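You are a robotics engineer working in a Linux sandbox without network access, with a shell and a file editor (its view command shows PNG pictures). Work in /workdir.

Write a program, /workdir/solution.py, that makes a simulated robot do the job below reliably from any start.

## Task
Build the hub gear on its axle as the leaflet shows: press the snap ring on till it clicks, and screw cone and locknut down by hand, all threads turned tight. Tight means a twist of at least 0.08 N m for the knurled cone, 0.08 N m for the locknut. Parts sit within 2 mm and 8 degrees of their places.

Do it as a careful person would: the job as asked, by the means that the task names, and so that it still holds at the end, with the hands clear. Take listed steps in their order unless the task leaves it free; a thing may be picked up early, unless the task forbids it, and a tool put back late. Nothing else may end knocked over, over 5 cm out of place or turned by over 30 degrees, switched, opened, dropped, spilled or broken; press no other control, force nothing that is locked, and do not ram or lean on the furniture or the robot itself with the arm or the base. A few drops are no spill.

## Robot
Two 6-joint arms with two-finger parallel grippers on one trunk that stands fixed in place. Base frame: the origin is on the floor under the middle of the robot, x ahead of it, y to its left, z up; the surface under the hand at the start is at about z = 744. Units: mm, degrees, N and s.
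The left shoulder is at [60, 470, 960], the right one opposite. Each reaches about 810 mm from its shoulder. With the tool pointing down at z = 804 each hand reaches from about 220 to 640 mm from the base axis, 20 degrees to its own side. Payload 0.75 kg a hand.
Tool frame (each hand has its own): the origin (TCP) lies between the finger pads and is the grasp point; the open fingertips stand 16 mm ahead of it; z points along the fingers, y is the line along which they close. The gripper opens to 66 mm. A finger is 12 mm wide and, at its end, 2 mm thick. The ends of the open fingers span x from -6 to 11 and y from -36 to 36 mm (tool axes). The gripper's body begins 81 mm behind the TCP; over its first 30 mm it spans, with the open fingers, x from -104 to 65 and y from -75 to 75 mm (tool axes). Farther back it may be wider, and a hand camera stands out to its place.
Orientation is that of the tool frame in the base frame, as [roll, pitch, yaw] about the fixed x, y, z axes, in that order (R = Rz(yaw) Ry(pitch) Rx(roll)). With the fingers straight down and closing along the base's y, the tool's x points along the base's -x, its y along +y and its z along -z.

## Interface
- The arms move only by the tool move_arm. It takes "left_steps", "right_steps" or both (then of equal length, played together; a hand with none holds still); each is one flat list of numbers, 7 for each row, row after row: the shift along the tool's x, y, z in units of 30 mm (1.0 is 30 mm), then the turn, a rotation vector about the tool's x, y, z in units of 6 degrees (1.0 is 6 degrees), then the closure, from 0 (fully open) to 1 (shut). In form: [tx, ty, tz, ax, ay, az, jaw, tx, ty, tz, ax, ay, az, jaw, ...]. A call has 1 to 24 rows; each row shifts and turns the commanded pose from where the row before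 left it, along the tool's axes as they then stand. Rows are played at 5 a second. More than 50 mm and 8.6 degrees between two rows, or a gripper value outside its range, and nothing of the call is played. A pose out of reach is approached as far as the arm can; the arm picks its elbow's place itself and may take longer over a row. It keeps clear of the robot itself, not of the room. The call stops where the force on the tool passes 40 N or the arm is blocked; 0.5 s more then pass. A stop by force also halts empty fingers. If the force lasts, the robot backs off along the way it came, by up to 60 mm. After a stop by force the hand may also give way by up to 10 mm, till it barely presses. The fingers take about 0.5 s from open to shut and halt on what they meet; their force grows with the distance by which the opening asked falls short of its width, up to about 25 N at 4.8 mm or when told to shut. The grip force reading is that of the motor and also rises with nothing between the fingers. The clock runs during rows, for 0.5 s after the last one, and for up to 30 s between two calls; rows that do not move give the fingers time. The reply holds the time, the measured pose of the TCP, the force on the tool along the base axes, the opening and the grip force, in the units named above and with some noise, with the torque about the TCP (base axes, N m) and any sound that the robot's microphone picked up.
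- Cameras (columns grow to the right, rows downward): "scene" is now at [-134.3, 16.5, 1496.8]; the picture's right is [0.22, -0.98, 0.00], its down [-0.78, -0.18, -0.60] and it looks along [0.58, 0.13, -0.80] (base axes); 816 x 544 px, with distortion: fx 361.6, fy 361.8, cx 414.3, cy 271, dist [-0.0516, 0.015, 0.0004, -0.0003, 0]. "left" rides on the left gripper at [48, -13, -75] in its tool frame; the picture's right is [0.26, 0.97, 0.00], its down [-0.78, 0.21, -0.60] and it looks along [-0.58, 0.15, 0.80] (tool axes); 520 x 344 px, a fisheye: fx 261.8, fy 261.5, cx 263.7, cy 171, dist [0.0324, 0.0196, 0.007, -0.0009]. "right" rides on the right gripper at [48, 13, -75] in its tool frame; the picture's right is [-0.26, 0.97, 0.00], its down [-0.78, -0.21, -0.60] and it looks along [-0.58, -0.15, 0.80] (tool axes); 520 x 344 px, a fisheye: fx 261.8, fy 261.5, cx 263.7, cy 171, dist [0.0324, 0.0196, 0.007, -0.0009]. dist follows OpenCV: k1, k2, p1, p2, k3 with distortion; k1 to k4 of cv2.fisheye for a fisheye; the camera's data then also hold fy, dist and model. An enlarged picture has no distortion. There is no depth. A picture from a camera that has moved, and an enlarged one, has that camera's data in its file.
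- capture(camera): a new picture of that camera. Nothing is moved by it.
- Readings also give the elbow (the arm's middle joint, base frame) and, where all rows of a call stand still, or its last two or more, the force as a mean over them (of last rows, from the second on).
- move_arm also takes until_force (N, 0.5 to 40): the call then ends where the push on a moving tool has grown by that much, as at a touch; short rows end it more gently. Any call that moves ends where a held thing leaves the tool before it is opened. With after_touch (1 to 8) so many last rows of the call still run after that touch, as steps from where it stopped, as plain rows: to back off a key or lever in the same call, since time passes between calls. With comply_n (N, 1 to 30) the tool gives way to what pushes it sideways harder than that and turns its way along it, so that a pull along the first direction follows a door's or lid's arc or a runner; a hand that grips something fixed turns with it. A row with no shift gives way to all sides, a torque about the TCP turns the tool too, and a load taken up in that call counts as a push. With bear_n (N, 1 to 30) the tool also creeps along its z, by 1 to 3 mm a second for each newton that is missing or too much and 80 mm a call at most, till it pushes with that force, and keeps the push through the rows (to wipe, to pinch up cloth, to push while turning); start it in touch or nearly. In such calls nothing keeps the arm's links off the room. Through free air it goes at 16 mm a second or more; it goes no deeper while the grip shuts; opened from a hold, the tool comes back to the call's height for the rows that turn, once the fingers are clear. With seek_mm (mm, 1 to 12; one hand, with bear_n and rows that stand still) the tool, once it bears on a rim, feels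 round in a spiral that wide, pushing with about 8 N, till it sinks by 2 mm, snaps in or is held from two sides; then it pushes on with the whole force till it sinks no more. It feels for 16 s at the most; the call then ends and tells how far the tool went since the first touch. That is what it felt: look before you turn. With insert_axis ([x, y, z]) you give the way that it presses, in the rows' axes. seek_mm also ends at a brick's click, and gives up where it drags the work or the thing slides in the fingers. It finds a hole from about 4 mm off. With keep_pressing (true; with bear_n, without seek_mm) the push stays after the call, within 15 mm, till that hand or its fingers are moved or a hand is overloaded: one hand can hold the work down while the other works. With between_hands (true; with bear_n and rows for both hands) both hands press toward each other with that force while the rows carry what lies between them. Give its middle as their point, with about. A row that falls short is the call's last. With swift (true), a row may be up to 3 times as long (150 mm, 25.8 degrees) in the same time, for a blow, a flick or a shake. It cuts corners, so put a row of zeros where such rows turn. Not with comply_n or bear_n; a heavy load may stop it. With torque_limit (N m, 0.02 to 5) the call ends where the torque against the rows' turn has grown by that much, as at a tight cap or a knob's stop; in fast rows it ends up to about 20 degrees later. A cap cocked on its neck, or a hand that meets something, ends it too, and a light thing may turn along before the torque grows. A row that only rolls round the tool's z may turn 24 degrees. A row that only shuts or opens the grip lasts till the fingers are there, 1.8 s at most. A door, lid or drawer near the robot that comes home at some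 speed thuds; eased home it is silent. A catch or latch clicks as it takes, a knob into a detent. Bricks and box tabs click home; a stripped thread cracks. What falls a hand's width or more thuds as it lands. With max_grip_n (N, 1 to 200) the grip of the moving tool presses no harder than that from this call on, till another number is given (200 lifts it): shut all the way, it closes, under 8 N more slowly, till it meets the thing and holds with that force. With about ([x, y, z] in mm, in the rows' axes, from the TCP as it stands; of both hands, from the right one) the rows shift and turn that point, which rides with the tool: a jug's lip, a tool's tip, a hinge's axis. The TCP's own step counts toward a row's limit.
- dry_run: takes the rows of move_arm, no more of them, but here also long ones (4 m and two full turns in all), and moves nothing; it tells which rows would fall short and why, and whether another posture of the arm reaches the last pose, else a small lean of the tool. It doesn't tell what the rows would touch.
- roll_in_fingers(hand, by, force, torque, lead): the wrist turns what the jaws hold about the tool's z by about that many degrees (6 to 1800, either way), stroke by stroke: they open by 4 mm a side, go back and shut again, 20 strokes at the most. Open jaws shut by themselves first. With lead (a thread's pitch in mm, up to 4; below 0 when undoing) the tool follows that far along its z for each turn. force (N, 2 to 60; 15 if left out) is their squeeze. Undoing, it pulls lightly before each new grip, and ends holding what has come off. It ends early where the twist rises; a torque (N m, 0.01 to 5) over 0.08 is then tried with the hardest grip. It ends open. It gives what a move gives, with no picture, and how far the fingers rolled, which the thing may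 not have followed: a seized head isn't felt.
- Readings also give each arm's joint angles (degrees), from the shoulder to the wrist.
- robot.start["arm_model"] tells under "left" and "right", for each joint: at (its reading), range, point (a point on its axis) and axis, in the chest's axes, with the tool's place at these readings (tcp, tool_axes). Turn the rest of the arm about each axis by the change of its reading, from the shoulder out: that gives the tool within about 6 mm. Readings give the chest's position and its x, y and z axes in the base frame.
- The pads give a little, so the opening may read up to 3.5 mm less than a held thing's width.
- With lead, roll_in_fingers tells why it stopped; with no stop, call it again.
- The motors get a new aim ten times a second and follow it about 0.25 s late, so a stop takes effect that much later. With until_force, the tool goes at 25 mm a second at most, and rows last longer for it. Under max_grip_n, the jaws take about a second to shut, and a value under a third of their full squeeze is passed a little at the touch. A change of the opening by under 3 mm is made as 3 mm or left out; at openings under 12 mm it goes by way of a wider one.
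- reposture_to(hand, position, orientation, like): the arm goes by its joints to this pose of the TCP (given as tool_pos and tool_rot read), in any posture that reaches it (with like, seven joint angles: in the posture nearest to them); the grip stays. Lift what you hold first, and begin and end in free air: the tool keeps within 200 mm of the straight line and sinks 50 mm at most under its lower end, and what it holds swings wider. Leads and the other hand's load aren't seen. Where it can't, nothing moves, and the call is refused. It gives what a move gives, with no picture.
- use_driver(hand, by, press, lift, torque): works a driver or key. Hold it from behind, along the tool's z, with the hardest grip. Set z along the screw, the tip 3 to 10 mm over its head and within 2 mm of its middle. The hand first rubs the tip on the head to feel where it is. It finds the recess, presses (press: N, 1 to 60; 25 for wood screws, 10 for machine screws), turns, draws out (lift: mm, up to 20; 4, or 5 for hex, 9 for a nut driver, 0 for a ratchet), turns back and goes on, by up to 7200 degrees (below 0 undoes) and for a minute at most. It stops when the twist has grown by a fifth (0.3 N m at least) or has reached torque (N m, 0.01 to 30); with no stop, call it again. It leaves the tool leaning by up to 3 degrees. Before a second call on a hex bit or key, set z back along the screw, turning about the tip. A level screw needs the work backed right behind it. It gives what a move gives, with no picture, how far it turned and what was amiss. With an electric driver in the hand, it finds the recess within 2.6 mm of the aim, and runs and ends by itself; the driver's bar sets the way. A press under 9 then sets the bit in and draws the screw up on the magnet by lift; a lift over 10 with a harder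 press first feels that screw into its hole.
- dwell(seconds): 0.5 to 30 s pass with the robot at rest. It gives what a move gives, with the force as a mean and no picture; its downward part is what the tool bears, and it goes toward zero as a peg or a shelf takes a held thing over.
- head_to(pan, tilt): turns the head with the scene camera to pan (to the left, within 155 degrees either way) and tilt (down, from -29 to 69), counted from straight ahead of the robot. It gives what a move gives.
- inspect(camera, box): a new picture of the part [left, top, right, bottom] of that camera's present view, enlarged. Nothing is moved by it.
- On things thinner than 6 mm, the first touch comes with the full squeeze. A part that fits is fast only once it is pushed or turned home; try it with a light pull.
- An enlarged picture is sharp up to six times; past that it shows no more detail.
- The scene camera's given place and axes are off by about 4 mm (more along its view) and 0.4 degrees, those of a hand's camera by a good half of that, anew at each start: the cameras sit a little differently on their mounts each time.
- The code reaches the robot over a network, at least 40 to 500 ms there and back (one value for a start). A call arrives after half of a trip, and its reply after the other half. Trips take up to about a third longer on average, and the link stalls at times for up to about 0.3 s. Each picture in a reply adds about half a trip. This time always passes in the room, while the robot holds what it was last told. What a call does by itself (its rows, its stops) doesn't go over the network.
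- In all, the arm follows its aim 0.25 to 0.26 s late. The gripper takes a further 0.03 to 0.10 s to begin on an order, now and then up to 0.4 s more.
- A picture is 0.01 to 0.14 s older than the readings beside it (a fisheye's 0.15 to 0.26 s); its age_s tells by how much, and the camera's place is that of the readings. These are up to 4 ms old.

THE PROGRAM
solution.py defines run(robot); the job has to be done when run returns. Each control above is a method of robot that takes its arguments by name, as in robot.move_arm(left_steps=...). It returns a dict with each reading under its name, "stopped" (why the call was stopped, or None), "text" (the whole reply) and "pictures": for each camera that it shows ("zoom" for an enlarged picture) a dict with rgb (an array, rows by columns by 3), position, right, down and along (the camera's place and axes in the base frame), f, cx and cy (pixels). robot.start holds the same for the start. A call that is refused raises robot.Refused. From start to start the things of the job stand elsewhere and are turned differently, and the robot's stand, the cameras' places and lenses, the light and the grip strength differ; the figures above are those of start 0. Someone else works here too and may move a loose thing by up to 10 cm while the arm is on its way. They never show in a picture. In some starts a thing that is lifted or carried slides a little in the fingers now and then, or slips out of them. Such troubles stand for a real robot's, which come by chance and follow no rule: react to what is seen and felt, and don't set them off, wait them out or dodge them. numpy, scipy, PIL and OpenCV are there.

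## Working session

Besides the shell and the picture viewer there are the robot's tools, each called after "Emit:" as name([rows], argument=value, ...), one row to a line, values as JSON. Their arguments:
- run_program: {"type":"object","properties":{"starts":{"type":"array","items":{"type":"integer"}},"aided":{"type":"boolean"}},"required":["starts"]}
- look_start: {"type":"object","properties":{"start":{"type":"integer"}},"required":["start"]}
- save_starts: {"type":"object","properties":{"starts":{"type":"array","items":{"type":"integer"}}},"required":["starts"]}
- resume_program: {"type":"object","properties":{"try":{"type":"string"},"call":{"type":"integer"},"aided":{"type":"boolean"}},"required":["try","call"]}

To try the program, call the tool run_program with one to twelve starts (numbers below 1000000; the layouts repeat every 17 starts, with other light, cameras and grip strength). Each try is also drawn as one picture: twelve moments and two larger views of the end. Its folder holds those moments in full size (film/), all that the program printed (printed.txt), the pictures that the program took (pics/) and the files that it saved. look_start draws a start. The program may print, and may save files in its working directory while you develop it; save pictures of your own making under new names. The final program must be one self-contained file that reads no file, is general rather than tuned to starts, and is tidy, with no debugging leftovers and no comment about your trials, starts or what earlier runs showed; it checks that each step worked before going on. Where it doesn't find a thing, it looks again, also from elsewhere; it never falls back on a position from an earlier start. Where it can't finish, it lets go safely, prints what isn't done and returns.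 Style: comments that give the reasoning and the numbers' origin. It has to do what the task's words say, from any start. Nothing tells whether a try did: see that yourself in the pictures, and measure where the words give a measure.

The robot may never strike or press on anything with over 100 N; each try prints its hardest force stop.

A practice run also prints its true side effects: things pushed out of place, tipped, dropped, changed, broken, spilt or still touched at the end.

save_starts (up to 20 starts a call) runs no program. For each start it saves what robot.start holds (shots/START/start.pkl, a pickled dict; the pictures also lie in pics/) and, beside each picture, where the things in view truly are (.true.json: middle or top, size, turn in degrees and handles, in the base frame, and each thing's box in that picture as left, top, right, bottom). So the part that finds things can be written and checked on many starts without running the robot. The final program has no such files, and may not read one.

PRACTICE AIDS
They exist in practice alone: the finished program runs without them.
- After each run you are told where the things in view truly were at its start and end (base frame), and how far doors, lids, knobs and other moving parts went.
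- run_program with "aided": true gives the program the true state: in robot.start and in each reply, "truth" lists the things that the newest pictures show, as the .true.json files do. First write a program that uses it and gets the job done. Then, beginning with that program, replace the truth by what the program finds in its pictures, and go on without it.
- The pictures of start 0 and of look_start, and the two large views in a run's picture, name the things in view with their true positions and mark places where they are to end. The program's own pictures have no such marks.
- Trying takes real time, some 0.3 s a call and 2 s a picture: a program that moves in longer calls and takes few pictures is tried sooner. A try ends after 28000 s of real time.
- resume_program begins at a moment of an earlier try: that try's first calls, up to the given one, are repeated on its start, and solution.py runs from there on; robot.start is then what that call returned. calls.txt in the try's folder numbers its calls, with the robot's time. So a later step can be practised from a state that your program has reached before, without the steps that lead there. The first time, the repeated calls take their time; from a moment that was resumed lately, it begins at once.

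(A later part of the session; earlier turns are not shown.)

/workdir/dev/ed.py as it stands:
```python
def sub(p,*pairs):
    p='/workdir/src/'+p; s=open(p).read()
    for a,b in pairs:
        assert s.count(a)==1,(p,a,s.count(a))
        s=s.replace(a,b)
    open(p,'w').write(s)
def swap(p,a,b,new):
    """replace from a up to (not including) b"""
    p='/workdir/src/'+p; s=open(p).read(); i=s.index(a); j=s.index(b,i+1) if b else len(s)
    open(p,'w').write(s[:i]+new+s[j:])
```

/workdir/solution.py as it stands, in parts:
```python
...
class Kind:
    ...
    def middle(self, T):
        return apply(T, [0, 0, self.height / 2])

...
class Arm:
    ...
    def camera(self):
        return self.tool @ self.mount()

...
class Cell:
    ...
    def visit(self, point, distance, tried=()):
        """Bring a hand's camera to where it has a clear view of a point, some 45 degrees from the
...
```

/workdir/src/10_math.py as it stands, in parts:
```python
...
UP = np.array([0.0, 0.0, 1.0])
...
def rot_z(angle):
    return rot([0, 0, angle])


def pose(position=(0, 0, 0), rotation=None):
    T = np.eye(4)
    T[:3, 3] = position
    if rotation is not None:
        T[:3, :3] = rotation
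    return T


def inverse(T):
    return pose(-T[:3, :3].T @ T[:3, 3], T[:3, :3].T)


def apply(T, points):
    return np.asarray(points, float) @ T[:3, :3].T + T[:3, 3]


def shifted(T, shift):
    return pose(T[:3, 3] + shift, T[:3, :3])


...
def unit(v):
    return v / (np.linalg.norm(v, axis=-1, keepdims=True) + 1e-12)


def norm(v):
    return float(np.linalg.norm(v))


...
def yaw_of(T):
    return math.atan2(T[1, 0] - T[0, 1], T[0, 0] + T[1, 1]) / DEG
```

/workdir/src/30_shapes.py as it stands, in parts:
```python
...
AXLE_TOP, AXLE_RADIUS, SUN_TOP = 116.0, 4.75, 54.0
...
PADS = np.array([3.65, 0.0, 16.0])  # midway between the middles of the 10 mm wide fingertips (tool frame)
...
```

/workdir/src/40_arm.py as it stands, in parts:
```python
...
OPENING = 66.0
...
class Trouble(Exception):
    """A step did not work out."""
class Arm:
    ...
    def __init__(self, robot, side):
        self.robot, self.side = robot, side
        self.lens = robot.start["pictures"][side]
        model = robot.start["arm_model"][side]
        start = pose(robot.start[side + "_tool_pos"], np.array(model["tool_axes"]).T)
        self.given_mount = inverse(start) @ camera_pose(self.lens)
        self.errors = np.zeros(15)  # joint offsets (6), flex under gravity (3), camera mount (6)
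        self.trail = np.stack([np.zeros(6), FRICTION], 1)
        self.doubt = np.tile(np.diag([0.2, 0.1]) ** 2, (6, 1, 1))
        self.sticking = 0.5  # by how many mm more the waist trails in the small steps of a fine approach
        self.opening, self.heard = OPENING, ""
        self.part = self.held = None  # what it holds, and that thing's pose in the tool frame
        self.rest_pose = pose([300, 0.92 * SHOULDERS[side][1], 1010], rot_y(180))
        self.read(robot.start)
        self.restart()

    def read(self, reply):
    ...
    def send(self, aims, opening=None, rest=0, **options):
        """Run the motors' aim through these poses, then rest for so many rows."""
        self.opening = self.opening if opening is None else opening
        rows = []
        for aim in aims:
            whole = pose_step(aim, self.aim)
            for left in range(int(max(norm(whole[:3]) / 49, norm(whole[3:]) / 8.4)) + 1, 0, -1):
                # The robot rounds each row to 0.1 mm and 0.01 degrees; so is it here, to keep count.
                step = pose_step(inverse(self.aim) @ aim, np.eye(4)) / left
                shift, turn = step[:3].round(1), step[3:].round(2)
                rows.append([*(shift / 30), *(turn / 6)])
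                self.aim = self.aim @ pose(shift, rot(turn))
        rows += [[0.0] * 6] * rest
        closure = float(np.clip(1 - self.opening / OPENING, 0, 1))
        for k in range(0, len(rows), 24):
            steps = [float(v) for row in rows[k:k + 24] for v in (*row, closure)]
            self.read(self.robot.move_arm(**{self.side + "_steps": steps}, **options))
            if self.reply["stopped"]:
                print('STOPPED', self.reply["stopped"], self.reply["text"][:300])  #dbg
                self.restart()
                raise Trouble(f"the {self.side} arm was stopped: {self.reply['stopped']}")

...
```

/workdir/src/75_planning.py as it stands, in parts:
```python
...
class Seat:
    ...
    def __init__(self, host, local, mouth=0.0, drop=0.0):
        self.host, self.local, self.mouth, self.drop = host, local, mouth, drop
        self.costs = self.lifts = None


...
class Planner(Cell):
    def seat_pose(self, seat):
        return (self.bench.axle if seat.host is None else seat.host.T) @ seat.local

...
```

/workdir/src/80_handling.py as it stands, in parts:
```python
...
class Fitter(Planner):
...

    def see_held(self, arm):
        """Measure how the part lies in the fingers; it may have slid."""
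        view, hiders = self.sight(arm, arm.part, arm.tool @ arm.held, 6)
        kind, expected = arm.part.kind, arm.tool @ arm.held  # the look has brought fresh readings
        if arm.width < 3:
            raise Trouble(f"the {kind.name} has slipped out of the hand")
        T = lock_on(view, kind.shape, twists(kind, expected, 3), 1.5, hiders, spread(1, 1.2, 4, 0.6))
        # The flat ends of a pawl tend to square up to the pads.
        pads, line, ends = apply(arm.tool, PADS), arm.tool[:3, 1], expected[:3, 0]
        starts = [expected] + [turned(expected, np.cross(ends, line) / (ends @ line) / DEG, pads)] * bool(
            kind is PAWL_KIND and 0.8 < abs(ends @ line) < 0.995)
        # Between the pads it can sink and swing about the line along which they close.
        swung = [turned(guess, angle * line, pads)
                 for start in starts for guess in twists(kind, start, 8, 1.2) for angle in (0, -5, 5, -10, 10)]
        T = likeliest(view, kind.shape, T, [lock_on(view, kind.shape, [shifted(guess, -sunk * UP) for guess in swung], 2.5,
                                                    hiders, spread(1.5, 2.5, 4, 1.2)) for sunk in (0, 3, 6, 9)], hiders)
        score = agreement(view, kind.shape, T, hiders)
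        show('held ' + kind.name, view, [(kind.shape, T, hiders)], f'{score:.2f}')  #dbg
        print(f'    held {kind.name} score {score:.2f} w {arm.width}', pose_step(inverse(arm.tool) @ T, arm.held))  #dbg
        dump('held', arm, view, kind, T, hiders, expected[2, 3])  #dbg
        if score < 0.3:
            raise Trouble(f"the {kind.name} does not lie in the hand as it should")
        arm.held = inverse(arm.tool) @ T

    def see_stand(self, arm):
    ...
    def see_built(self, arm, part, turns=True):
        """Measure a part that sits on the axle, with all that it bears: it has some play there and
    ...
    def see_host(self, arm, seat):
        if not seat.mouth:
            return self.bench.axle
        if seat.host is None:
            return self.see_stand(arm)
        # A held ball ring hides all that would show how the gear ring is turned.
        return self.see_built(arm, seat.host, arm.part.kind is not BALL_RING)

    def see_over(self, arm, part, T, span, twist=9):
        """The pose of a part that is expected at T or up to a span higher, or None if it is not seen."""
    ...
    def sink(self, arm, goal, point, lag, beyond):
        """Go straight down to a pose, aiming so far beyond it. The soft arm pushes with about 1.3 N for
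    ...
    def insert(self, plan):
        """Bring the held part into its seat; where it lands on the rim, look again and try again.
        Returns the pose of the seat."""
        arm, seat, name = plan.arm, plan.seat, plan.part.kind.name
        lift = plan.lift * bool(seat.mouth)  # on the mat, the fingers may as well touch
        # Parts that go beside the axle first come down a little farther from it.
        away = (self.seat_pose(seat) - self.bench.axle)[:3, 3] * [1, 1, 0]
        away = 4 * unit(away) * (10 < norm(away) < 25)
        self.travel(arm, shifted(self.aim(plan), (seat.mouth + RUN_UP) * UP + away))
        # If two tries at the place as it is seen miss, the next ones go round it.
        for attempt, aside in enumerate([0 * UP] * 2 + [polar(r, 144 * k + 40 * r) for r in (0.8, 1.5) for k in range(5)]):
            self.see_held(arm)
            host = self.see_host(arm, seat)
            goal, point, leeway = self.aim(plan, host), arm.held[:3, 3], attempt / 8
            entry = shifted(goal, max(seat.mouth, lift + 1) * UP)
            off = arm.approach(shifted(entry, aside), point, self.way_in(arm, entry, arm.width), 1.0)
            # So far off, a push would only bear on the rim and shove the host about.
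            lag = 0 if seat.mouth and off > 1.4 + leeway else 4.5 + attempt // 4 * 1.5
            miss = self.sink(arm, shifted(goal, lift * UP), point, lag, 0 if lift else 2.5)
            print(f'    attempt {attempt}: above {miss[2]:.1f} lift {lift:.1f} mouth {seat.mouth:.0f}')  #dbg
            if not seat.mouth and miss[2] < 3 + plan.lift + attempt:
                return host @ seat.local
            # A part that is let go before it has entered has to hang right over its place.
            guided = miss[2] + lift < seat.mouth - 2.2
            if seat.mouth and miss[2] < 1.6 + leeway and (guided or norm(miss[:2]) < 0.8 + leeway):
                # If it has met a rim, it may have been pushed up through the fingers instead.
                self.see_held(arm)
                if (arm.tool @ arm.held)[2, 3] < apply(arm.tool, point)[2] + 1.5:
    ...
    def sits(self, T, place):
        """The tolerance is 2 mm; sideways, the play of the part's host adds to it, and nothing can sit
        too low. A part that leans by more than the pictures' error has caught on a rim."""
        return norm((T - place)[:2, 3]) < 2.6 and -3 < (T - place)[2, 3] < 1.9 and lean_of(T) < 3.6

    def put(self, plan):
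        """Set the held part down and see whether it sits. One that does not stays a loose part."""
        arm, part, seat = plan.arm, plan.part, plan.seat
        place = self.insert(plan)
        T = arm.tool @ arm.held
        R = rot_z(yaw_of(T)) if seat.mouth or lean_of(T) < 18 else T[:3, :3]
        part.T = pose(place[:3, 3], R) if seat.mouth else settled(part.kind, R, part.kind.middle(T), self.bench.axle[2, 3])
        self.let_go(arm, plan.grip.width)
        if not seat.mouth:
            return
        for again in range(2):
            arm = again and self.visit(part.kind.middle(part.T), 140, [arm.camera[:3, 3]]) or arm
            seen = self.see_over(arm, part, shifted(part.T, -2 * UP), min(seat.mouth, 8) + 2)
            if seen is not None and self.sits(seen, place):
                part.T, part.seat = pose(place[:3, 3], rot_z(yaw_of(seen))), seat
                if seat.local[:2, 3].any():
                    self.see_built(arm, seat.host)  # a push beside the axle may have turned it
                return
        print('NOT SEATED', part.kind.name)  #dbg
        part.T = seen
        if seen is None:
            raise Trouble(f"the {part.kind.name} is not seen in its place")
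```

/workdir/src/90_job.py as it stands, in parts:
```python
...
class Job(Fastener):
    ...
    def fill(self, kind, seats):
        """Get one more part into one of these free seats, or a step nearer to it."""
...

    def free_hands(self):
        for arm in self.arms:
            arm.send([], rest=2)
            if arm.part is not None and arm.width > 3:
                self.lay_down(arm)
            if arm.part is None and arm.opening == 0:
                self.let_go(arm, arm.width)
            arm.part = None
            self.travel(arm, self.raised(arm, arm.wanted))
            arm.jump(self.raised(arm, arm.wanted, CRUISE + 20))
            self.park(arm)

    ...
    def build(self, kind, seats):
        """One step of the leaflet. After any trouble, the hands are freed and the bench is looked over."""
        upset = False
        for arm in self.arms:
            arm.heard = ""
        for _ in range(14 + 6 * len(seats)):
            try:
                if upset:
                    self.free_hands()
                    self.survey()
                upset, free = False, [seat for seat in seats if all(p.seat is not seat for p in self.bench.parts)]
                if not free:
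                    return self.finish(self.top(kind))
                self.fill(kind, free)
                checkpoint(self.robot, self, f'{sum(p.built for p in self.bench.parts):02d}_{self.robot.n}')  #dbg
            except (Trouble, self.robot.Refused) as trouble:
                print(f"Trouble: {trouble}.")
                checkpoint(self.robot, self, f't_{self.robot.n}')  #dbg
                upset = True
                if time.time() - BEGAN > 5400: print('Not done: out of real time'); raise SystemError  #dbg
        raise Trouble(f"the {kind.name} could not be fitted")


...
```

```bash
cd /workdir; grep -h "^Trouble" runs/04[4-9]*/log.txt runs/05[0-37]*/log.txt | sed 's/row [0-9]*/row N/; s/\(left\|right\) \(arm\|hand\)/X/g' | cut -c1-110 | sort | uniq -c | sort -rn; grep -l "does not lie" runs/0[45]*/log.txt
```

```text
    109 Trouble: no hand can take the planet pin to its place.
     58 Trouble: dropped.
     31 Trouble: no hand can take the pawl to its place.
     30 Trouble: the planet pin is not where it was.
     26 Trouble: no planet pin is to be seen.
     19 Trouble: the locknut is not seen on the thread.
     19 Trouble: the fingers did not get hold of the sprocket driver.
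     18 Trouble: no gear ring is to be seen.
     16 Trouble: the X was stopped: stopped in row N (X): the held thing left the tool; the commanded pose is now the 
     10 Trouble: the ball cage lies otherwise than it seemed. Looking at the bench again.
     10 Trouble: no hand can take the three-lug sprocket to its place.
      8 Trouble: the X does not get where it should. Looking at the bench again.
      7 Trouble: the pawl is not where it was.
      7 Trouble: the fingers did not get hold of the pawl.
      6 Trouble: there is no place to lay the planet carrier down.
      6 Trouble: no hand can take the pawl to its place. Looking at the bench again.
      6 Trouble: a place cannot be looked at.
      5 Trouble: the planet gear is not where it was.
      5 Trouble: no pawl is to be seen.
      5 Trouble: no hand can take the dust ring to its place. Looking at the bench again.
      4 Trouble: the three-lug sprocket has tipped in the fingers.
      4 Trouble: the X was stopped: stopped in row N (X): the force on the tool passed its limit at 48 N (the readings
      4 Trouble: the X was stopped: stopped in row N (X): the force on the tool passed its limit at 47 N (the readings
      4 Trouble: the X was stopped: stopped in row N (X): the force on the tool passed its limit at 46 N (the readings
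      4 Trouble: the X was stopped: stopped in row N (X): the force on the tool passed its limit at 40 N (the readings
      4 Trouble: no hand can take the snap ring to its place. Looking at the bench again.
      3 Trouble: the planet pin is not seen in its place.
      3 Trouble: the gear ring is not where it was.
      3 Trouble: a pose is out of reach.
      2 Trouble: the three-lug sprocket does not go into its place.
      2 Trouble: the fingers did not get hold of the planet pin.
      2 Trouble: the ball cage does not go into its place. Looking at the bench again.
      2 Trouble: the X was stopped: stopped in row N (X): the force on the tool passed its limit at 43 N (the readings
      1 Trouble: the three-lug sprocket has tipped in the fingers. Looking at the bench again.
      1 Trouble: the sprocket driver is not where it was. Looking at the bench again.
      1 Trouble: the snap ring is not where it was. Looking at the bench again.
      1 Trouble: the planet pin is not where it was. Looking at the bench again.
      1 Trouble: the planet pin does not go into its place.
      1 Trouble: the planet gear does not go into its place.
      1 Trouble: the planet carrier has tipped in the fingers.
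      1 Trouble: the pawl is not seen in its place.
      1 Trouble: the pawl does not lie in the hand as it should.
      1 Trouble: the fingers did not get hold of the locknut.
      1 Trouble: the ball ring does not go into its place. Looking at the bench again.
      1 Trouble: the ball cage is not where it was.
      1 Trouble: the ball cage has tipped in the fingers.
      1 Trouble: the ball cage does not lie in the hand as it should.
      1 Trouble: the X was stopped: stopped in row N (X): the force on the tool passed its limit at 66 N (the readings
      1 Trouble: the X was stopped: stopped in row N (X): the force on the tool passed its limit at 63 N (the readings
      1 Trouble: the X was stopped: stopped in row N (X): the force on the tool passed its limit at 60 N (the readings
      1 Trouble: the X was stopped: stopped in row N (X): the force on the tool passed its limit at 42 N (the readings
      1 Trouble: no hand can take the gear ring to its place.
runs/049_start37/log.txt
runs/057_start73/log.txt
```

```bash
cd /workdir; grep -c "force on the tool passed" runs/04[4-9]*/log.txt runs/05[0-37]*/log.txt | grep -v ":0"; grep -B6 -A25 "does not lie" runs/049_start37/log.txt | cut -c1-170
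```

```text
runs/050_start1/log.txt:26
runs/050_start3/log.txt:2
runs/051_start7/log.txt:10
runs/057_start73/log.txt:6
    redo [2.7 0.4 2.9] [ 0.1  1.  -1.4] [1.2 0.9 2.8]
    redo [2.  1.  5.1] [-0.8  1.6 -1.5] [-3.2 -0.8 -3.6]
    approach [2.6 0.3 6.3] [0.7 0.7 1.7] [ 0.7 -0.3 -0.7] [-0.4  0.5 -0.4] elbow 43 [0.06 0.14 1.  ]
    shut: miss [-0.61  0.07 -0.41] 
    shut: width 14.7 of 16
    held pawl score 0.23 w 13.4 [ 0.4  -1.86  4.65  3.29 -3.61  6.57]
Trouble: the pawl does not lie in the hand as it should.
== checkpoint t_887 call 887
    held pawl score 0.36 w 13.4 [ -2.83  -0.11   2.21   0.53 -13.43  12.66]
    approach [ 1.1 -0.3  1.7] [ 0.5 -0.   1.3] [-0.9 -0.1 -0.6] [-0.2 -0.  -0.8] elbow 107 [0.22 0.14 1.  ]
    sink -1:0.0 -2:1.2 [-0.18 -0.15]
    attempt 0: above -1.3 lift 0.0 mouth 0
   lost ['pawl']
   examine [ 528.78 -132.04  749.09] []
   examine [497.35 -14.69 749.09] []
   examine [428.17 -26.89 749.09] []
   examine [ 362.12 -310.59  749.09] [('pawl', 0.83, 88, 90)]
   missing []
  choose pawl direct inf pick 4.7 seat 2.6 lean 90
Trouble: no hand can take the pawl to its place.
== checkpoint t_932 call 932
   lost ['pawl']
   examine [ 529.29 -132.14  749.09] []
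   examine [497.32 -14.87 749.09] []
   examine [428.17 -26.89 749.09] []
   examine [ 362.12 -310.59  749.09] [('pawl', 0.84, 93, 90)]
   missing []
  choose pawl direct inf pick 4.7 seat 2.6 lean 90
Trouble: no hand can take the pawl to its place.
== checkpoint t_963 call 963
   lost ['pawl']
   examine [ 529.22 -132.52  749.09] []
```

```bash
cd /workdir; cat > /tmp/e.py <<'EOF'
exec(open('/workdir/dev/ed.py').read())
sub('80_handling.py',
 ('''    def see_held(self, arm):
        """Measure how the part lies in the fingers; it may have slid."""
''','''    def see_held(self, arm, needed=True):
        """Measure how the part lies in the fingers; it may have slid. To lay it on the mat, that
        need not succeed."""
'''),
 ('''        if score < 0.3:
            raise Trouble(f"the {kind.name} does not lie in the hand as it should")
        arm.held = inverse(arm.tool) @ T
''','''        if score > 0.3:
            arm.held = inverse(arm.tool) @ T
        elif needed:
            raise Trouble(f"the {kind.name} does not lie in the hand as it should")
'''),
 ('''            self.see_held(arm)
            host = self.see_host(arm, seat)
''','''            self.see_held(arm, seat.mouth > 0)
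            host = self.see_host(arm, seat)
'''),
 ('''            # So far off, a push would only bear on the rim and shove the host about.
            lag = 0 if seat.mouth and off > 1.4 + leeway else 4.5 + attempt // 4 * 1.5
            miss = self.sink(arm, shifted(goal, lift * UP), point, lag, 0 if lift else 2.5)
''','''            # Far off, a push would only bear on the rim and shove the host about. And a part that is to
            # be let go over the mouth is not pushed at all, for the fingers would slide on the host.
            hanging = seat.mouth - 2.9 < lift > (apply(arm.tool, point) - apply(goal, point))[2] - 1.5
            lag = 0 if seat.mouth and (hanging or off > 1.4 + leeway) else 4.5 + attempt // 4 * 1.5
            miss = self.sink(arm, shifted(goal, lift * UP), point, lag, 0 if lift or seat.local[:2, 3].any() and seat.mouth else 2.5)
'''),
 ('''            if seen is not None and self.sits(seen, place):
                part.T, part.seat = pose(place[:3, 3], rot_z(yaw_of(seen))), seat
                if seat.local[:2, 3].any():
                    self.see_built(arm, seat.host)  # a push beside the axle may have turned it
                return
''','''            if seen is not None and seat.aside:
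                part.T = seen
                place = self.see_built(arm, seat.host) @ seat.local  # the push may have turned the host
            if seen is not None and self.sits(seen, place):
                part.T, part.seat = pose(place[:3, 3], rot_z(yaw_of(seen))), seat
                return
'''),
 ('0 if lift or seat.local[:2, 3].any() and seat.mouth else 2.5','0 if lift or seat.aside else 2.5'),
 ('''        away = (self.seat_pose(seat) - self.bench.axle)[:3, 3] * [1, 1, 0]
        away = 4 * unit(away) * (10 < norm(away) < 25)
''','''        away = 4 * unit((self.seat_pose(seat) - self.bench.axle)[:3, 3] * [1, 1, 0]) * seat.aside
'''),
)
sub('75_planning.py',
 ('''        self.costs = self.lifts = None
''','''        self.aside = host is not None and bool(local[:2, 3].any())  # on the hub, but beside the axle
        self.costs = self.lifts = None
'''))
sub('40_arm.py',
 ('''        self.opening, self.heard = OPENING, ""
''','''        self.opening, self.heard, self.stop = OPENING, "", ""  # stop: why its last move was cut short
'''),
 ('''            if self.reply["stopped"]:
''','''            self.stop = str(self.reply["stopped"]) if aims else self.stop
            if self.reply["stopped"]:
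'''))
sub('90_job.py',
 ('''    def free_hands(self):
        for arm in self.arms:
            arm.send([], rest=2)
            if arm.part is not None and arm.width > 3:
''','''    def caught(self, arm):
        """Whether a hand is fast on the axle: its part has jammed there, or has slipped out so that
        the fingers have shut on the axle itself."""
        pads = apply(inverse(self.bench.axle) @ arm.tool, PADS)
        narrow = arm.width < min(grip.width for grip in arm.part.kind.grips) - 4
        return norm(pads[:2]) < 12 and pads[2] < AXLE_TOP and (narrow or "force" in arm.stop)

    def free_hands(self):
        for arm in self.arms:
            arm.send([], rest=2)
            if arm.part is not None and self.caught(arm):
                arm.part = None
            if arm.part is not None and arm.width > 3:
'''),
 ('''        upset = False
        for arm''','''        troubles = 0  # in a row
        for arm'''),
 ('''                if upset:
''','''                if troubles:
'''),
 ('''                upset, free = False, [seat''','''                free = [seat'''),
 ('''                self.fill(kind, free)
''','''                self.fill(kind, free)
                troubles = 0
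'''),
 ('''                upset = True
''','''                troubles += 1
                if troubles == 8:
                    break
'''))
EOF
python3 /tmp/e.py; sed -n '/def insert/,$p' src/80_handling.py; sed -n '/def unit/,/^$/p' src/10_math.py; cat dev/build.py
```

```text
    def insert(self, plan):
        """Bring the held part into its seat; where it lands on the rim, look again and try again.
        Returns the pose of the seat."""
        arm, seat, name = plan.arm, plan.seat, plan.part.kind.name
        lift = plan.lift * bool(seat.mouth)  # on the mat, the fingers may as well touch
        # Parts that go beside the axle first come down a little farther from it.
        away = 4 * unit((self.seat_pose(seat) - self.bench.axle)[:3, 3] * [1, 1, 0]) * seat.aside
        self.travel(arm, shifted(self.aim(plan), (seat.mouth + RUN_UP) * UP + away))
        # If two tries at the place as it is seen miss, the next ones go round it.
        for attempt, aside in enumerate([0 * UP] * 2 + [polar(r, 144 * k + 40 * r) for r in (0.8, 1.5) for k in range(5)]):
            self.see_held(arm, seat.mouth > 0)
            host = self.see_host(arm, seat)
            goal, point, leeway = self.aim(plan, host), arm.held[:3, 3], attempt / 8
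            entry = shifted(goal, max(seat.mouth, lift + 1) * UP)
            off = arm.approach(shifted(entry, aside), point, self.way_in(arm, entry, arm.width), 1.0)
            # Far off, a push would only bear on the rim and shove the host about. And a part that is to
            # be let go over the mouth is not pushed at all, for the fingers would slide on the host.
            hanging = seat.mouth - 2.9 < lift > (apply(arm.tool, point) - apply(goal, point))[2] - 1.5
            lag = 0 if seat.mouth and (hanging or off > 1.4 + leeway) else 4.5 + attempt // 4 * 1.5
            miss = self.sink(arm, shifted(goal, lift * UP), point, lag, 0 if lift or seat.aside else 2.5)
            print(f'    attempt {attempt}: above {miss[2]:.1f} lift {lift:.1f} mouth {seat.mouth:.0f}')  #dbg
            if not seat.mouth and miss[2] < 3 + plan.lift + attempt:
                return host @ seat.local
            # A part that is let go before it has entered has to hang right over its place.
            guided = miss[2] + lift < seat.mouth - 2.2
            if seat.mouth and miss[2] < 1.6 + leeway and (guided or norm(miss[:2]) < 0.8 + leeway):
                # If it has met a rim, it may have been pushed up through the fingers instead.
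                self.see_held(arm)
                if (arm.tool @ arm.held)[2, 3] < apply(arm.tool, point)[2] + 1.5:
                    return host @ seat.local
            arm.go([arm.q] + arm.line(shifted(goal, (seat.mouth + RUN_UP) * UP), arm.tool, 6), rest=2)
        raise Trouble(f"the {name} does not go into its place")

    def let_go(self, arm, width):
        """Take the push off, open a little and rise."""
        arm.go([arm.q], rest=0)
        arm.send([], opening_for(width, 3), rest=1)
        arm.part = None
        arm.rise(30, rest=2)

    def sits(self, T, place):
        """The tolerance is 2 mm; sideways, the play of the part's host adds to it, and nothing can sit
        too low. A part that leans by more than the pictures' error has caught on a rim."""
        return norm((T - place)[:2, 3]) < 2.6 and -3 < (T - place)[2, 3] < 1.9 and lean_of(T) < 3.6

    def put(self, plan):
        """Set the held part down and see whether it sits. One that does not stays a loose part."""
        arm, part, seat = plan.arm, plan.part, plan.seat
        place = self.insert(plan)
        T = arm.tool @ arm.held
        R = rot_z(yaw_of(T)) if seat.mouth or lean_of(T) < 18 else T[:3, :3]
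        part.T = pose(place[:3, 3], R) if seat.mouth else settled(part.kind, R, part.kind.middle(T), self.bench.axle[2, 3])
        self.let_go(arm, plan.grip.width)
        if not seat.mouth:
            return
        for again in range(2):
            arm = again and self.visit(part.kind.middle(part.T), 140, [arm.camera[:3, 3]]) or arm
            seen = self.see_over(arm, part, shifted(part.T, -2 * UP), min(seat.mouth, 8) + 2)
            if seen is not None and seat.aside:
                part.T = seen
                place = self.see_built(arm, seat.host) @ seat.local  # the push may have turned the host
            if seen is not None and self.sits(seen, place):
                part.T, part.seat = pose(place[:3, 3], rot_z(yaw_of(seen))), seat
                return
        print('NOT SEATED', part.kind.name)  #dbg
        part.T = seen
        if seen is None:
            raise Trouble(f"the {part.kind.name} is not seen in its place")


def unit(v):
    return v / (np.linalg.norm(v, axis=-1, keepdims=True) + 1e-12)

import glob,sys
final='final' in sys.argv
out=''
for f in sorted(glob.glob('/workdir/src/[0-9]*.py')):
    for l in open(f):
        if final and l.rstrip().endswith('#dbg'): continue
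        out+=l
extra=[a for a in sys.argv[1:] if a.endswith('.py')]
if not final: out+='\n\n'+open('/workdir/dev/dbg.py').read()
for e in extra: out+='\n\n'+open(e).read()
open('/workdir/solution.py','w').write(out.rstrip()+'\n')
compile(out,'solution.py','exec'); print(len(out.splitlines()),'lines')
```

```bash
cd /workdir; cat > /tmp/e.py <<'EOF'
exec(open('/workdir/dev/ed.py').read())
sub('80_handling.py',
 ('''            hanging = seat.mouth - 2.9 < lift > (apply(arm.tool, point) - apply(goal, point))[2] - 1.5
''','''            hanging = lift > seat.mouth - 2.9 and (apply(arm.tool, point) - apply(goal, point))[2] < lift + 1.5
'''),
 ('''        for again in range(2):
            arm = again and self.visit(part.kind.middle(part.T), 140, [arm.camera[:3, 3]]) or arm
            seen = self.see_over(arm, part, shifted(part.T, -2 * UP), min(seat.mouth, 8) + 2)
''','''        low = shifted(part.T, -2 * UP)
        for again in range(2):
            arm = again and self.visit(part.kind.middle(part.T), 140, [arm.camera[:3, 3]]) or arm
            seen = self.see_over(arm, part, low, min(seat.mouth, 8) + 2)
'''))
EOF
python3 /tmp/e.py; python3 dev/build.py final; awk 'length>120' solution.py | wc -l; awk 'length>130' solution.py | wc -l; cat src/10_math.py; cat src/50_calibration.py
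```

```text
2403 lines
28
5
import math
from copy import copy
from functools import cache
from itertools import permutations, product

import cv2
import numpy as np
from scipy.optimize import least_squares
from scipy.spatial import ConvexHull
from scipy.spatial.transform import Rotation

# ---------------------------------------------------------------------------------------------
# Frames. Lengths are in mm, angles in degrees; a pose is a 4 x 4 matrix.
# ---------------------------------------------------------------------------------------------

DEG = math.pi / 180
UP = np.array([0.0, 0.0, 1.0])


def rot(vector):
    return cv2.Rodrigues(np.asarray(vector, float) * DEG)[0]


def rotvec(matrix):
    return Rotation.from_matrix(matrix).as_rotvec() / DEG


def rot_y(angle):
    return rot([0, angle, 0])


def rot_z(angle):
    return rot([0, 0, angle])


def pose(position=(0, 0, 0), rotation=None):
    T = np.eye(4)
    T[:3, 3] = position
    if rotation is not None:
        T[:3, :3] = rotation
    return T


def inverse(T):
    return pose(-T[:3, :3].T @ T[:3, 3], T[:3, :3].T)


def apply(T, points):
    return np.asarray(points, float) @ T[:3, :3].T + T[:3, 3]


def shifted(T, shift):
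    return pose(T[:3, 3] + shift, T[:3, :3])


def turned(T, vector, about):
    """T turned by a rotation vector (base axes) about a point."""
    R = rot(vector)
    return pose(about + R @ (T[:3, 3] - about), R @ T[:3, :3])


def unlikeness(poses, T):
    """About the square of the angle (in radians) by which each of the poses is turned from T."""
    return 3 - (poses[..., :3, :3] * T[:3, :3]).sum((-1, -2))


def unit(v):
    return v / (np.linalg.norm(v, axis=-1, keepdims=True) + 1e-12)


def norm(v):
    return float(np.linalg.norm(v))


def wrap(angle, period=360.0):
    return (angle + period / 2) % period - period / 2


def heading(v):
    return math.atan2(v[1], v[0]) / DEG


def polar(radius, angle, z=0.0):
    return np.array([radius * math.cos(angle * DEG), radius * math.sin(angle * DEG), z])


def lean_of(T):
    return math.acos(np.clip(T[2, 2], -1, 1)) / DEG


def yaw_of(T):
    return math.atan2(T[1, 0] - T[0, 1], T[0, 0] + T[1, 1]) / DEG


# ---------------------------------------------------------------------------------------------
# Calibration. The hands lie degrees from where they are read. Views of the axle stand from several
# postures give each arm's joint offsets; a view of its own fingers gives the camera's mount.
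# ---------------------------------------------------------------------------------------------

TABLE = 744.0
# The spreads that the robot's description gives for offsets, flex and camera mount.
ERROR_SPREAD = np.array([2, 2, 2, 4, 3, 5, 0.5, 0.5, 0.4, 2.5, 2.5, 2.5, 0.3, 0.3, 0.3])


def hand_rotation(bearing, tilt, roll=0.0, sideways=0.0):
    """Fingers down, then swung by tilt toward the bearing. With no roll the camera trails."""
    return rot_z(bearing) @ rot([sideways, 0, 0]) @ rot_y(180 - tilt) @ rot_z(roll)


def viewpoint(arm, R, point, distance):
    """The tool pose from which the camera sees a point between the fingertips, so far away."""
    eye = arm.mount()[:3, 3]
    return pose(point - R @ (eye + distance * unit(PADS - eye)), R)


class Calibration:
    """Both arms' errors and the axle's pose, fitted to all that the hand cameras have seen."""

    def __init__(self, arms, axle):
        self.arms, self.axle, self.first_guess = arms, axle, axle
        self.stands, self.fingers = [], []

    def solve(self):
        middle = pose([0, 0, 50])

        def split(x):
            return {arm: x[15 * k:15 * k + 15] for k, arm in enumerate(self.arms)}, pose(x[30:33], rot_z(x[33]))

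        def misfit(x):
            errors, axle = split(x)
            parts = [e / ERROR_SPREAD for e in errors.values()]
            parts.append(pose_step(axle, self.first_guess)[[0, 1, 2, 5]] / [6, 6, 1, 1])
            for arm, q, seen in self.stands:
                T = arm.true_pose(q, errors[arm]) @ arm.mount(errors[arm]) @ seen
                parts.append(pose_step(T @ middle, axle @ middle) / [0.25, 0.25, 0.25, 0.12, 0.12, 0.12])
            for arm, seen in self.fingers:
                T = arm.mount(errors[arm]) @ seen
                parts.append(pose_step(T @ pose(PADS), pose(PADS)) / [0.25, 0.25, 0.25, 0.5, 0.5, 0.5])
            return np.concatenate(parts)

        start = np.concatenate([arm.errors for arm in self.arms] + [self.axle[:3, 3], [yaw_of(self.axle)]])
        result = least_squares(misfit, start, loss="soft_l1", f_scale=2.0, max_nfev=25)
        errors, self.axle = split(result.x)
        for arm in self.arms:
            arm.errors = errors[arm]
        self.left = misfit(result.x)[34:]  #dbg

    def see_fingers(self, arm):
        shape = fingers_shape(arm.width)
        view = arm.look(apply(arm.tool, [[3, -38, 16], [3, 38, 16], [0, -38, -12], [0, 38, -12]]), 8)
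        guesses = [shifted(arm.tool, depth * view.camera[:3, 2]) for depth in (-6, -4, -2, 0, 2, 4, 6)]
        T = slide(view, shape, guesses, 8, shrink=3)
        fit = refine([(view, ())], shape, T, spread(3, 0.3, 0.3), arm.tool, reaches=(10, 8, 5, 3, 2, 2))
        show('fingers', view, [(shape, fit.T)], f'{fit.share:.2f}')  #dbg
        if fit.share > 0.55:
            self.fingers.append((arm, inverse(view.camera) @ fit.T))
        return fit.share > 0.55

    def see_stand(self, arm):
        known = sum(a is arm for a, _, _ in self.stands)
        doubt = (40, 20, 12)[min(known, 2)]
        corners = [[x, y, 0] for x, y in rectangle(32, 32)] + [[0, 0, AXLE_TOP]]
        view = arm.look(apply(self.axle, corners), doubt * 0.7)
        if view is None:
            return False
        hiders = [arm.fingers(2.0)]
        eye, middle = view.camera[:3, 3], apply(self.axle, [0, 0, 20])
        line = unit(middle - eye)
        guesses = [turned(shifted(self.axle, depth * line), angle * line, eye)
                   for depth in ((-14, -7, 0, 7, 14) if known < 2 else (-5, 0, 5))
                   for angle in ((-9, -6, -3, 0, 3, 6, 9) if known < 2 else (-2, 0, 2))]
        T = slide(view, AXLE, guesses, doubt, tags=[PLATE], shrink=3)
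        T = refine([(view, hiders)], AXLE, T, spread(20, 4, 4), tags=[PLATE], reaches=(10, 8, 6, 4, 3)).T
        fit = refine([(view, hiders)], AXLE, T, spread(20, 4, 4), reaches=(8, 6, 4, 3, 2, 2))
        show('stand', view, [(AXLE, fit.T, hiders)], f'{fit.share:.2f}')  #dbg
        good = fit.share > 0.45 and fit.count > 100
        if good:
            self.stands.append((arm, arm.q, inverse(view.camera) @ fit.T))
        return good

    def viewpoints(self, arm):
        """Postures that differ much in all three wrist joints, since these carry the largest errors."""
        point = apply(self.axle, [0, 0, 55])
        bearing = heading(point - SHOULDERS[arm.side])
        far = ((10, 0, 0), (0, 60, 0), (22, 35, 20), (30, 0, 0), (22, -35, -20), (0, -60, 0))
        near = ((5, -105, 0), (15, -150, 0), (-8, 0, 0), (5, 105, 0), (15, 150, 0))
        for k, (tilt, roll, sideways) in enumerate(far + near):
            distance, leeway = (230, 50) if k < len(far) else (180, 32)
            for more in range(0, 50, 5):
                T = viewpoint(arm, hand_rotation(bearing, tilt + more, roll, sideways), point, distance + more)
                T[2, 3] = max(T[2, 3], TABLE + AXLE_TOP + leeway)
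                if arm.room(T) > 3:
                    yield T
                    break
```

```bash
cd /workdir; cat src/20_vision.py
```

```text
# ---------------------------------------------------------------------------------------------
# Seeing. Each thing is a wire model; its pose is found by laying the wires on the picture's
# edges. This needs no colour thresholds, so the light and the cameras' colour casts matter little.
# ---------------------------------------------------------------------------------------------

CHANCE = 0.25  # how well a wrong pose's edges match at best, on average


class Shape:
    """Edges to look for, and the solids that can hide them, in the thing's own frame."""

    def __init__(self):
        self.points, self.tangents = np.zeros((0, 3)), np.zeros((0, 3))
        self.tags = np.zeros(0, int)
        self.barrels, self.tubes, self.blocks = [], [], []

    def _edge(self, points, tangents, tag):
        self.points = np.vstack([self.points, points])
        self.tangents = np.vstack([self.tangents, unit(tangents)])
        self.tags = np.append(self.tags, np.full(len(points), tag))
        return self

    def circle(self, radius, z, at=(0, 0), tag=0, span=(0, 360), step=1.0):
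        count = max(6, int(np.clip(2 * math.pi * radius / step, 28, 120) * (span[1] - span[0]) / 360))
        a = (span[0] + (np.arange(count) + 0.5) / count * (span[1] - span[0])) * DEG
        c, s = np.cos(a), np.sin(a)
        return self._edge(np.stack([at[0] + radius * c, at[1] + radius * s, 0 * a + z], 1),
                          np.stack([-s, c, 0 * a], 1), tag)

    def line(self, a, b, tag=0, step=1.0):
        a, b = np.asarray(a, float), np.asarray(b, float)
        count = max(1, int(round(norm(b - a) / step)))
        t = (np.arange(count)[:, None] + 0.5) / count
        return self._edge(a + t * (b - a), np.tile(b - a, (count, 1)), tag)

    def outline(self, corners, z, tag=0, step=1.0):
        for a, b in zip(corners, np.roll(corners, -1, 0)):
            self.line([a[0], a[1], z], [b[0], b[1], z], tag, step)
        return self

    def barrel(self, radius, z0, z1, at=(0, 0), tag=0):
        """A cylinder's two side contours, which depend on where it is seen from."""
        self.barrels.append((radius, z0, z1, np.asarray(at, float), tag))
        return self

    def tube(self, inner, outer, z0, z1, at=(0, 0)):
        self.tubes.append((inner, outer, z0, z1, np.asarray(at, float)))
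        return self

    def block(self, corners):
        """A convex solid, kept as its faces' planes."""
        self.blocks.append(ConvexHull(np.asarray(corners, float)).equations)
        return self

    def prism(self, corners, z0, z1):
        return self.block([[x, y, z] for x, y in corners for z in (z0, z1)])

    def add(self, other, T):
        """Take in another shape that stands upright at T, but for its tagged edges."""
        plain, z = other.tags == 0, T[2, 3]
        self._edge(apply(T, other.points[plain]), other.tangents[plain] @ T[:3, :3].T, 0)
        self.barrels += [(r, z0 + z, z1 + z, apply(T, [*at, 0])[:2], 0) for r, z0, z1, at, tag in other.barrels if not tag]
        self.tubes += [(r0, r1, z0 + z, z1 + z, apply(T, [*at, 0])[:2]) for r0, r1, z0, z1, at in other.tubes]
        self.blocks += [planes @ inverse(T) for planes in other.blocks]
        return self

    def edges(self, eye):
        points, tangents, tags = [self.points], [self.tangents], [self.tags]
        for radius, z0, z1, at, tag in self.barrels:
            way = eye[:2] - at
            if norm(way) > 1.2 * radius:
                count = int(np.clip((z1 - z0) / 0.8, 3, 30))
                z = z0 + (np.arange(count) + 0.5) / count * (z1 - z0)
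                for side in (-1, 1):
                    foot = polar(radius, heading(way) + side * math.acos(radius / norm(way)) / DEG)
                    points.append(foot + [at[0], at[1], 0] + z[:, None] * UP)
                    tangents.append(np.tile(UP, (count, 1)))
                    tags.append(np.full(count, tag))
        return np.vstack(points), np.vstack(tangents), np.concatenate(tags)

    def holds(self, points):
        """Which points lie more than a mm deep in one of the solids."""
        held = np.zeros(len(points), bool)
        for inner, outer, z0, z1, at in self.tubes:
            r, z = np.linalg.norm(points[:, :2] - at, axis=1), points[:, 2]
            held |= (r > inner + (inner > 0)) & (r < outer - 1) & (z > z0 + 1) & (z < z1 - 1)
        for planes in self.blocks:
            held |= (points @ planes[:, :3].T + planes[:, 3]).max(1) < -1
        return held

    def hides(self, points, eye, grow):
        """Which points lie behind one of the solids, these being grown by so many mm."""
        way = eye - points
        hidden = np.zeros(len(points), bool)
        rise = np.where(np.abs(way[:, 2]) < 1e-6, 1e-6, way[:, 2])
        for inner, outer, z0, z1, at in self.tubes:
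            ta, tb = (z0 - grow - points[:, 2]) / rise, (z1 + grow - points[:, 2]) / rise
            t0, t1 = np.maximum(np.minimum(ta, tb), 0), np.minimum(np.maximum(ta, tb), 1)
            p, w = points[:, :2] - at, way[:, :2]
            nearest = np.minimum(np.maximum(-(p * w).sum(1) / ((w * w).sum(1) + 1e-9), t0), t1)
            r0, r1, least = (np.linalg.norm(p + t[:, None] * w, axis=1) for t in (t0, t1, nearest))
            hidden |= (t0 < t1) & (least < outer + grow) & (np.maximum(r0, r1) > inner - grow - (inner == 0))
        for planes in self.blocks:
            out, rate = points @ planes[:, :3].T + planes[:, 3] - grow, way @ planes[:, :3].T
            t = -out / np.where(np.abs(rate) < 1e-9, 1e-9, rate)
            hidden |= np.where(rate < 0, t, 0).max(1).clip(0) < np.where(rate >= 0, t, 1).min(1).clip(None, 1)
        return hidden


class View:
    """An enlarged picture (it has no distortion) with the pose that its camera is taken to have."""

    def __init__(self, picture, camera=None):
        self.camera = camera_pose(picture) if camera is None else camera
        self.f, self.centre = picture["f"], np.array([picture["cx"], picture["cy"]])
        self.rgb = np.asarray(picture["rgb"], np.float32)
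        self.size = np.array(self.rgb.shape[1::-1])
        # The square root evens out the contrast of dark and of bright parts.
        self.image = cv2.GaussianBlur(16 * np.sqrt(self.rgb + 8), (0, 0), 0.8)
        self._fields = {}

    def project(self, points):
        p = (np.asarray(points, float) - self.camera[:3, 3]) @ self.camera[:3, :3]
        return self.f * p[..., :2] / np.maximum(p[..., 2:], 1.0) + self.centre

    def ray(self, pixel):
        return self.camera[:3, :3] @ np.append((np.asarray(pixel) - self.centre) / self.f, 1)

    def on_level(self, pixel, z):
        way = self.ray(pixel)
        return self.camera[:3, 3] + way * (z - self.camera[2, 3]) / way[2]

    def scale(self, point):
        """Pixels per mm at a point."""
        return self.f / max(1.0, (point - self.camera[:3, 3]) @ self.camera[:3, 2])

    def inside(self, pixels, margin=3):
        return ((pixels > margin) & (pixels < self.size - 1 - margin)).all(-1)

    def sample(self, pixels, image=None):
        pixels = np.asarray(pixels, np.float32)
        flat = pixels.reshape(len(pixels), -1, 2)
        got = cv2.remap(self.image if image is None else image, flat[..., 0], flat[..., 1],
                        cv2.INTER_LINEAR, borderMode=cv2.BORDER_REPLICATE)
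        return got.reshape(pixels.shape[:-1] + (-1,))

    def field(self, shrink):
        if shrink not in self._fields:
            small = cv2.resize(self.image, None, fx=1 / shrink, fy=1 / shrink, interpolation=cv2.INTER_AREA)
            self._fields[shrink] = edge_field(small)
        return self._fields[shrink]

    def visible(self, shape, T, others=(), tags=None):
        """The shape's edge points (base frame) that nothing hides, with their tangents."""
        eye = apply(inverse(T), self.camera[:3, 3])
        points, tangents, tag = shape.edges(eye)
        keep = ~shape.hides(points, eye, -0.08)
        if tags is not None:
            keep &= np.isin(tag, tags)
        points, tangents, tag = apply(T, points[keep]), tangents[keep] @ T[:3, :3].T, tag[keep]
        keep = (points - self.camera[:3, 3]) @ self.camera[:3, 2] > 10
        for other, place, grow in others:
            back = inverse(place)
            keep &= ~other.hides(apply(back, points), apply(back, self.camera[:3, 3]), grow)
        return points[keep], tangents[keep], tag[keep]

    def normals(self, points, tangents):
        pixels = self.project(points)
        along = unit(self.project(points + 0.1 * tangents) - pixels)
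        return pixels, np.stack([-along[:, 1], along[:, 0]], 1)


def camera_pose(picture):
    u, _, vt = np.linalg.svd(np.stack([picture[k] for k in ("right", "down", "along")], 1))
    return pose(picture["position"], u @ vt)


def edge_field(image, floor=2.5):
    """Each pixel's edge direction as a doubled angle, so that dark-to-light and light-to-dark
    count alike. Its length saturates, so a faint true edge counts about as much as a glaring one."""
    gx, gy = (cv2.Sobel(image, cv2.CV_32F, *d, scale=1 / 8) for d in ((1, 0), (0, 1)))
    xx, yy, xy = (gx * gx).mean(2), (gy * gy).mean(2), (gx * gy).mean(2)
    return np.dstack([xx - yy, 2 * xy]) / (xx + yy + floor ** 2)[..., None]


def doubled(normals):
    return np.stack([normals[:, 0] ** 2 - normals[:, 1] ** 2, 2 * normals[:, 0] * normals[:, 1]], 1)


def slide_scores(field, pixels, normals, reach):
    """How well the edges fit for every shift of up to so many pixels."""
    low = np.floor(pixels.min(0)).astype(int)
    cell = np.round(pixels - low).astype(int)
    pattern = np.zeros((cell[:, 1].max() + 1, cell[:, 0].max() + 1, 2), np.float32)
    np.add.at(pattern, (cell[:, 1], cell[:, 0]), doubled(normals) / len(pixels))
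    move = np.float32([[1, 0, reach - low[0]], [0, 1, reach - low[1]]])
    window = cv2.warpAffine(field, move, (pattern.shape[1] + 2 * reach, pattern.shape[0] + 2 * reach),
                            flags=cv2.INTER_NEAREST)
    return cv2.matchTemplate(window, pattern, cv2.TM_CCORR)


def slide(view, shape, guesses, reach_mm, others=(), tags=None, shrink=2):
    """The best of the guessed poses, each shifted across the line of sight to where it fits best.
    The edges' evidence is summed, or a pose would win merely by hiding those that do not fit."""
    best = (-np.inf, guesses[0])
    for T in guesses:
        points, tangents, _ = view.visible(shape, T, others, tags)
        if len(points) < 8:
            continue
        middle = points.mean(0)
        scale = view.scale(middle)
        reach = int(reach_mm * scale / shrink) + 1
        pixels, normals = view.normals(points, tangents)
        keep = view.inside(pixels, -reach * shrink)
        if keep.sum() < 8:
            continue
        scores = slide_scores(view.field(shrink), (pixels[keep] + 0.5) / shrink - 0.5, normals[keep], reach)
        row, column = np.unravel_index(scores.argmax(), scores.shape)
        total = (scores[row, column] - CHANCE) * keep.sum()
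        if total > best[0]:
            best = (total, shifted(T, view.camera[:3, :2] @ [column - reach, row - reach] * shrink / scale))
    return best[1]


def matches(view, shape, T, others=()):
    """For each edge point in view, how well an edge of the picture runs along it (from -1 to 1), and its pixel."""
    pixels, normals = view.normals(*view.visible(shape, T, others)[:2])
    keep = view.inside(pixels)
    if keep.sum() < 8:
        return np.zeros(1), np.zeros((1, 2))
    shrink = 1 if view.scale(T[:3, 3]) < 5 else 2
    found = view.sample((pixels[keep] + 0.5) / shrink - 0.5, view.field(shrink))
    return (found * doubled(normals[keep])).sum(1), pixels[keep]


def agreement(view, shape, T, others=()):
    """About 0.8 for a right pose."""
    return float(matches(view, shape, T, others)[0].mean())


def evidence(view, shape, T, others=()):
    return float((matches(view, shape, T, others)[0] - CHANCE).sum())


def nearest_edges(view, pixels, normals, reach):
    """Along each normal: the offset of the likeliest edge, and that edge's strength."""
    steps = np.arange(-math.ceil(reach) - 2, math.ceil(reach) + 2.1, 0.5)
    along = np.stack([normals[:, 1], -normals[:, 0]], 1)
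    line = pixels[:, None] + steps[None, :, None] * normals[:, None]
    profile = sum(view.sample(line + k * along[:, None]) for k in (-1.5, 0, 1.5)) / 3
    slope = np.sqrt(((profile[:, 2:] - profile[:, :-2]) ** 2).mean(2))
    steps, mid = steps[2:-2], slope[:, 1:-1]
    peak = (mid >= slope[:, :-2]) & (mid > slope[:, 2:])
    merit = peak * mid / (mid + 6) * np.exp(-0.5 * (steps / (0.7 * reach)) ** 2)
    k, rows = merit.argmax(1), np.arange(len(pixels))
    a, b, c = slope[rows, k], slope[rows, k + 1], slope[rows, k + 2]
    offset = steps[k] + 0.25 * np.clip((a - c) / np.minimum(a - 2 * b + c, -1e-6), -1, 1)
    return offset, b * peak[rows, k]


class Fit:
    """A fitted pose, with the share of the edges that were found and the pose's covariance
    (shift of the thing's origin in mm, then turn about it in degrees; base axes)."""

    def __init__(self, T, share=0.0, count=0, info=None, prior=None):
        self.T, self.share, self.count = T, share, count
        self.info = np.zeros((6, 6)) if info is None else info
        self.cov = np.eye(6) * 1e4 if prior is None else np.linalg.inv(self.info + prior)


def spread(shift, lean, yaw, height=None):
    """The information matrix of a guess with these standard deviations."""
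    return np.diag(1 / np.array([shift, shift, shift if height is None else height, lean, lean, yaw]) ** 2)


def pose_step(T, start):
    return np.append(T[:3, 3] - start[:3, 3], rotvec(T[:3, :3] @ start[:3, :3].T))


def stepped(T, step):
    return pose(T[:3, 3] + step[:3], rot(step[3:]) @ T[:3, :3])


def refine(sights, shape, T, prior, expected=None, tags=None, reaches=(8, 5, 3, 3, 2, 2)):
    """Robust least squares of a shape's pose on the edges in one or more (view, hiders) pairs.
    The prior is the information matrix of the expected pose."""
    expected = T if expected is None else expected
    fit = Fit(T)
    for reach in reaches:
        rows, offsets, strengths = [], [], []
        for view, others in sights:
            points, tangents, _ = view.visible(shape, T, others, tags)
            pixels, normals = view.normals(points, tangents)
            keep = view.inside(pixels)
            if keep.any():
                points, pixels, normals = points[keep], pixels[keep], normals[keep]
                offset, strength = nearest_edges(view, pixels, normals, reach)
                rate = np.stack([((view.project(points + 0.01 * e) - pixels) * normals).sum(1) / 0.01
                                 for e in np.eye(3)], 1)
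                rows.append(np.hstack([rate, np.cross(points - T[:3, 3], rate) * DEG]))
                offsets.append(offset)
                strengths.append(strength)
        if sum(map(len, rows)) < 8:
            return Fit(T)
        J, offset, strength = np.vstack(rows), np.concatenate(offsets), np.concatenate(strengths)
        # Neighbouring points share their errors (bevels, glints), so one counts as 1.5 px.
        trust = strength ** 2 / (strength ** 2 + 2.5 ** 2) / 1.5 ** 2
        step = np.zeros(6)
        for _ in range(4):
            weight = trust * np.clip(1 - ((offset - J @ step) / (0.9 * reach)) ** 2, 0, 1) ** 2
            info = J.T @ (J * weight[:, None])
            step = np.linalg.solve(info + prior, J.T @ (weight * offset) - prior @ pose_step(T, expected))
        T = stepped(T, step)
        found = (np.abs(offset - J @ step) < 1.0) & (strength > 1.5)
        fit = Fit(T, float(found.mean()), int(found.sum()), info, prior)
    return fit
```

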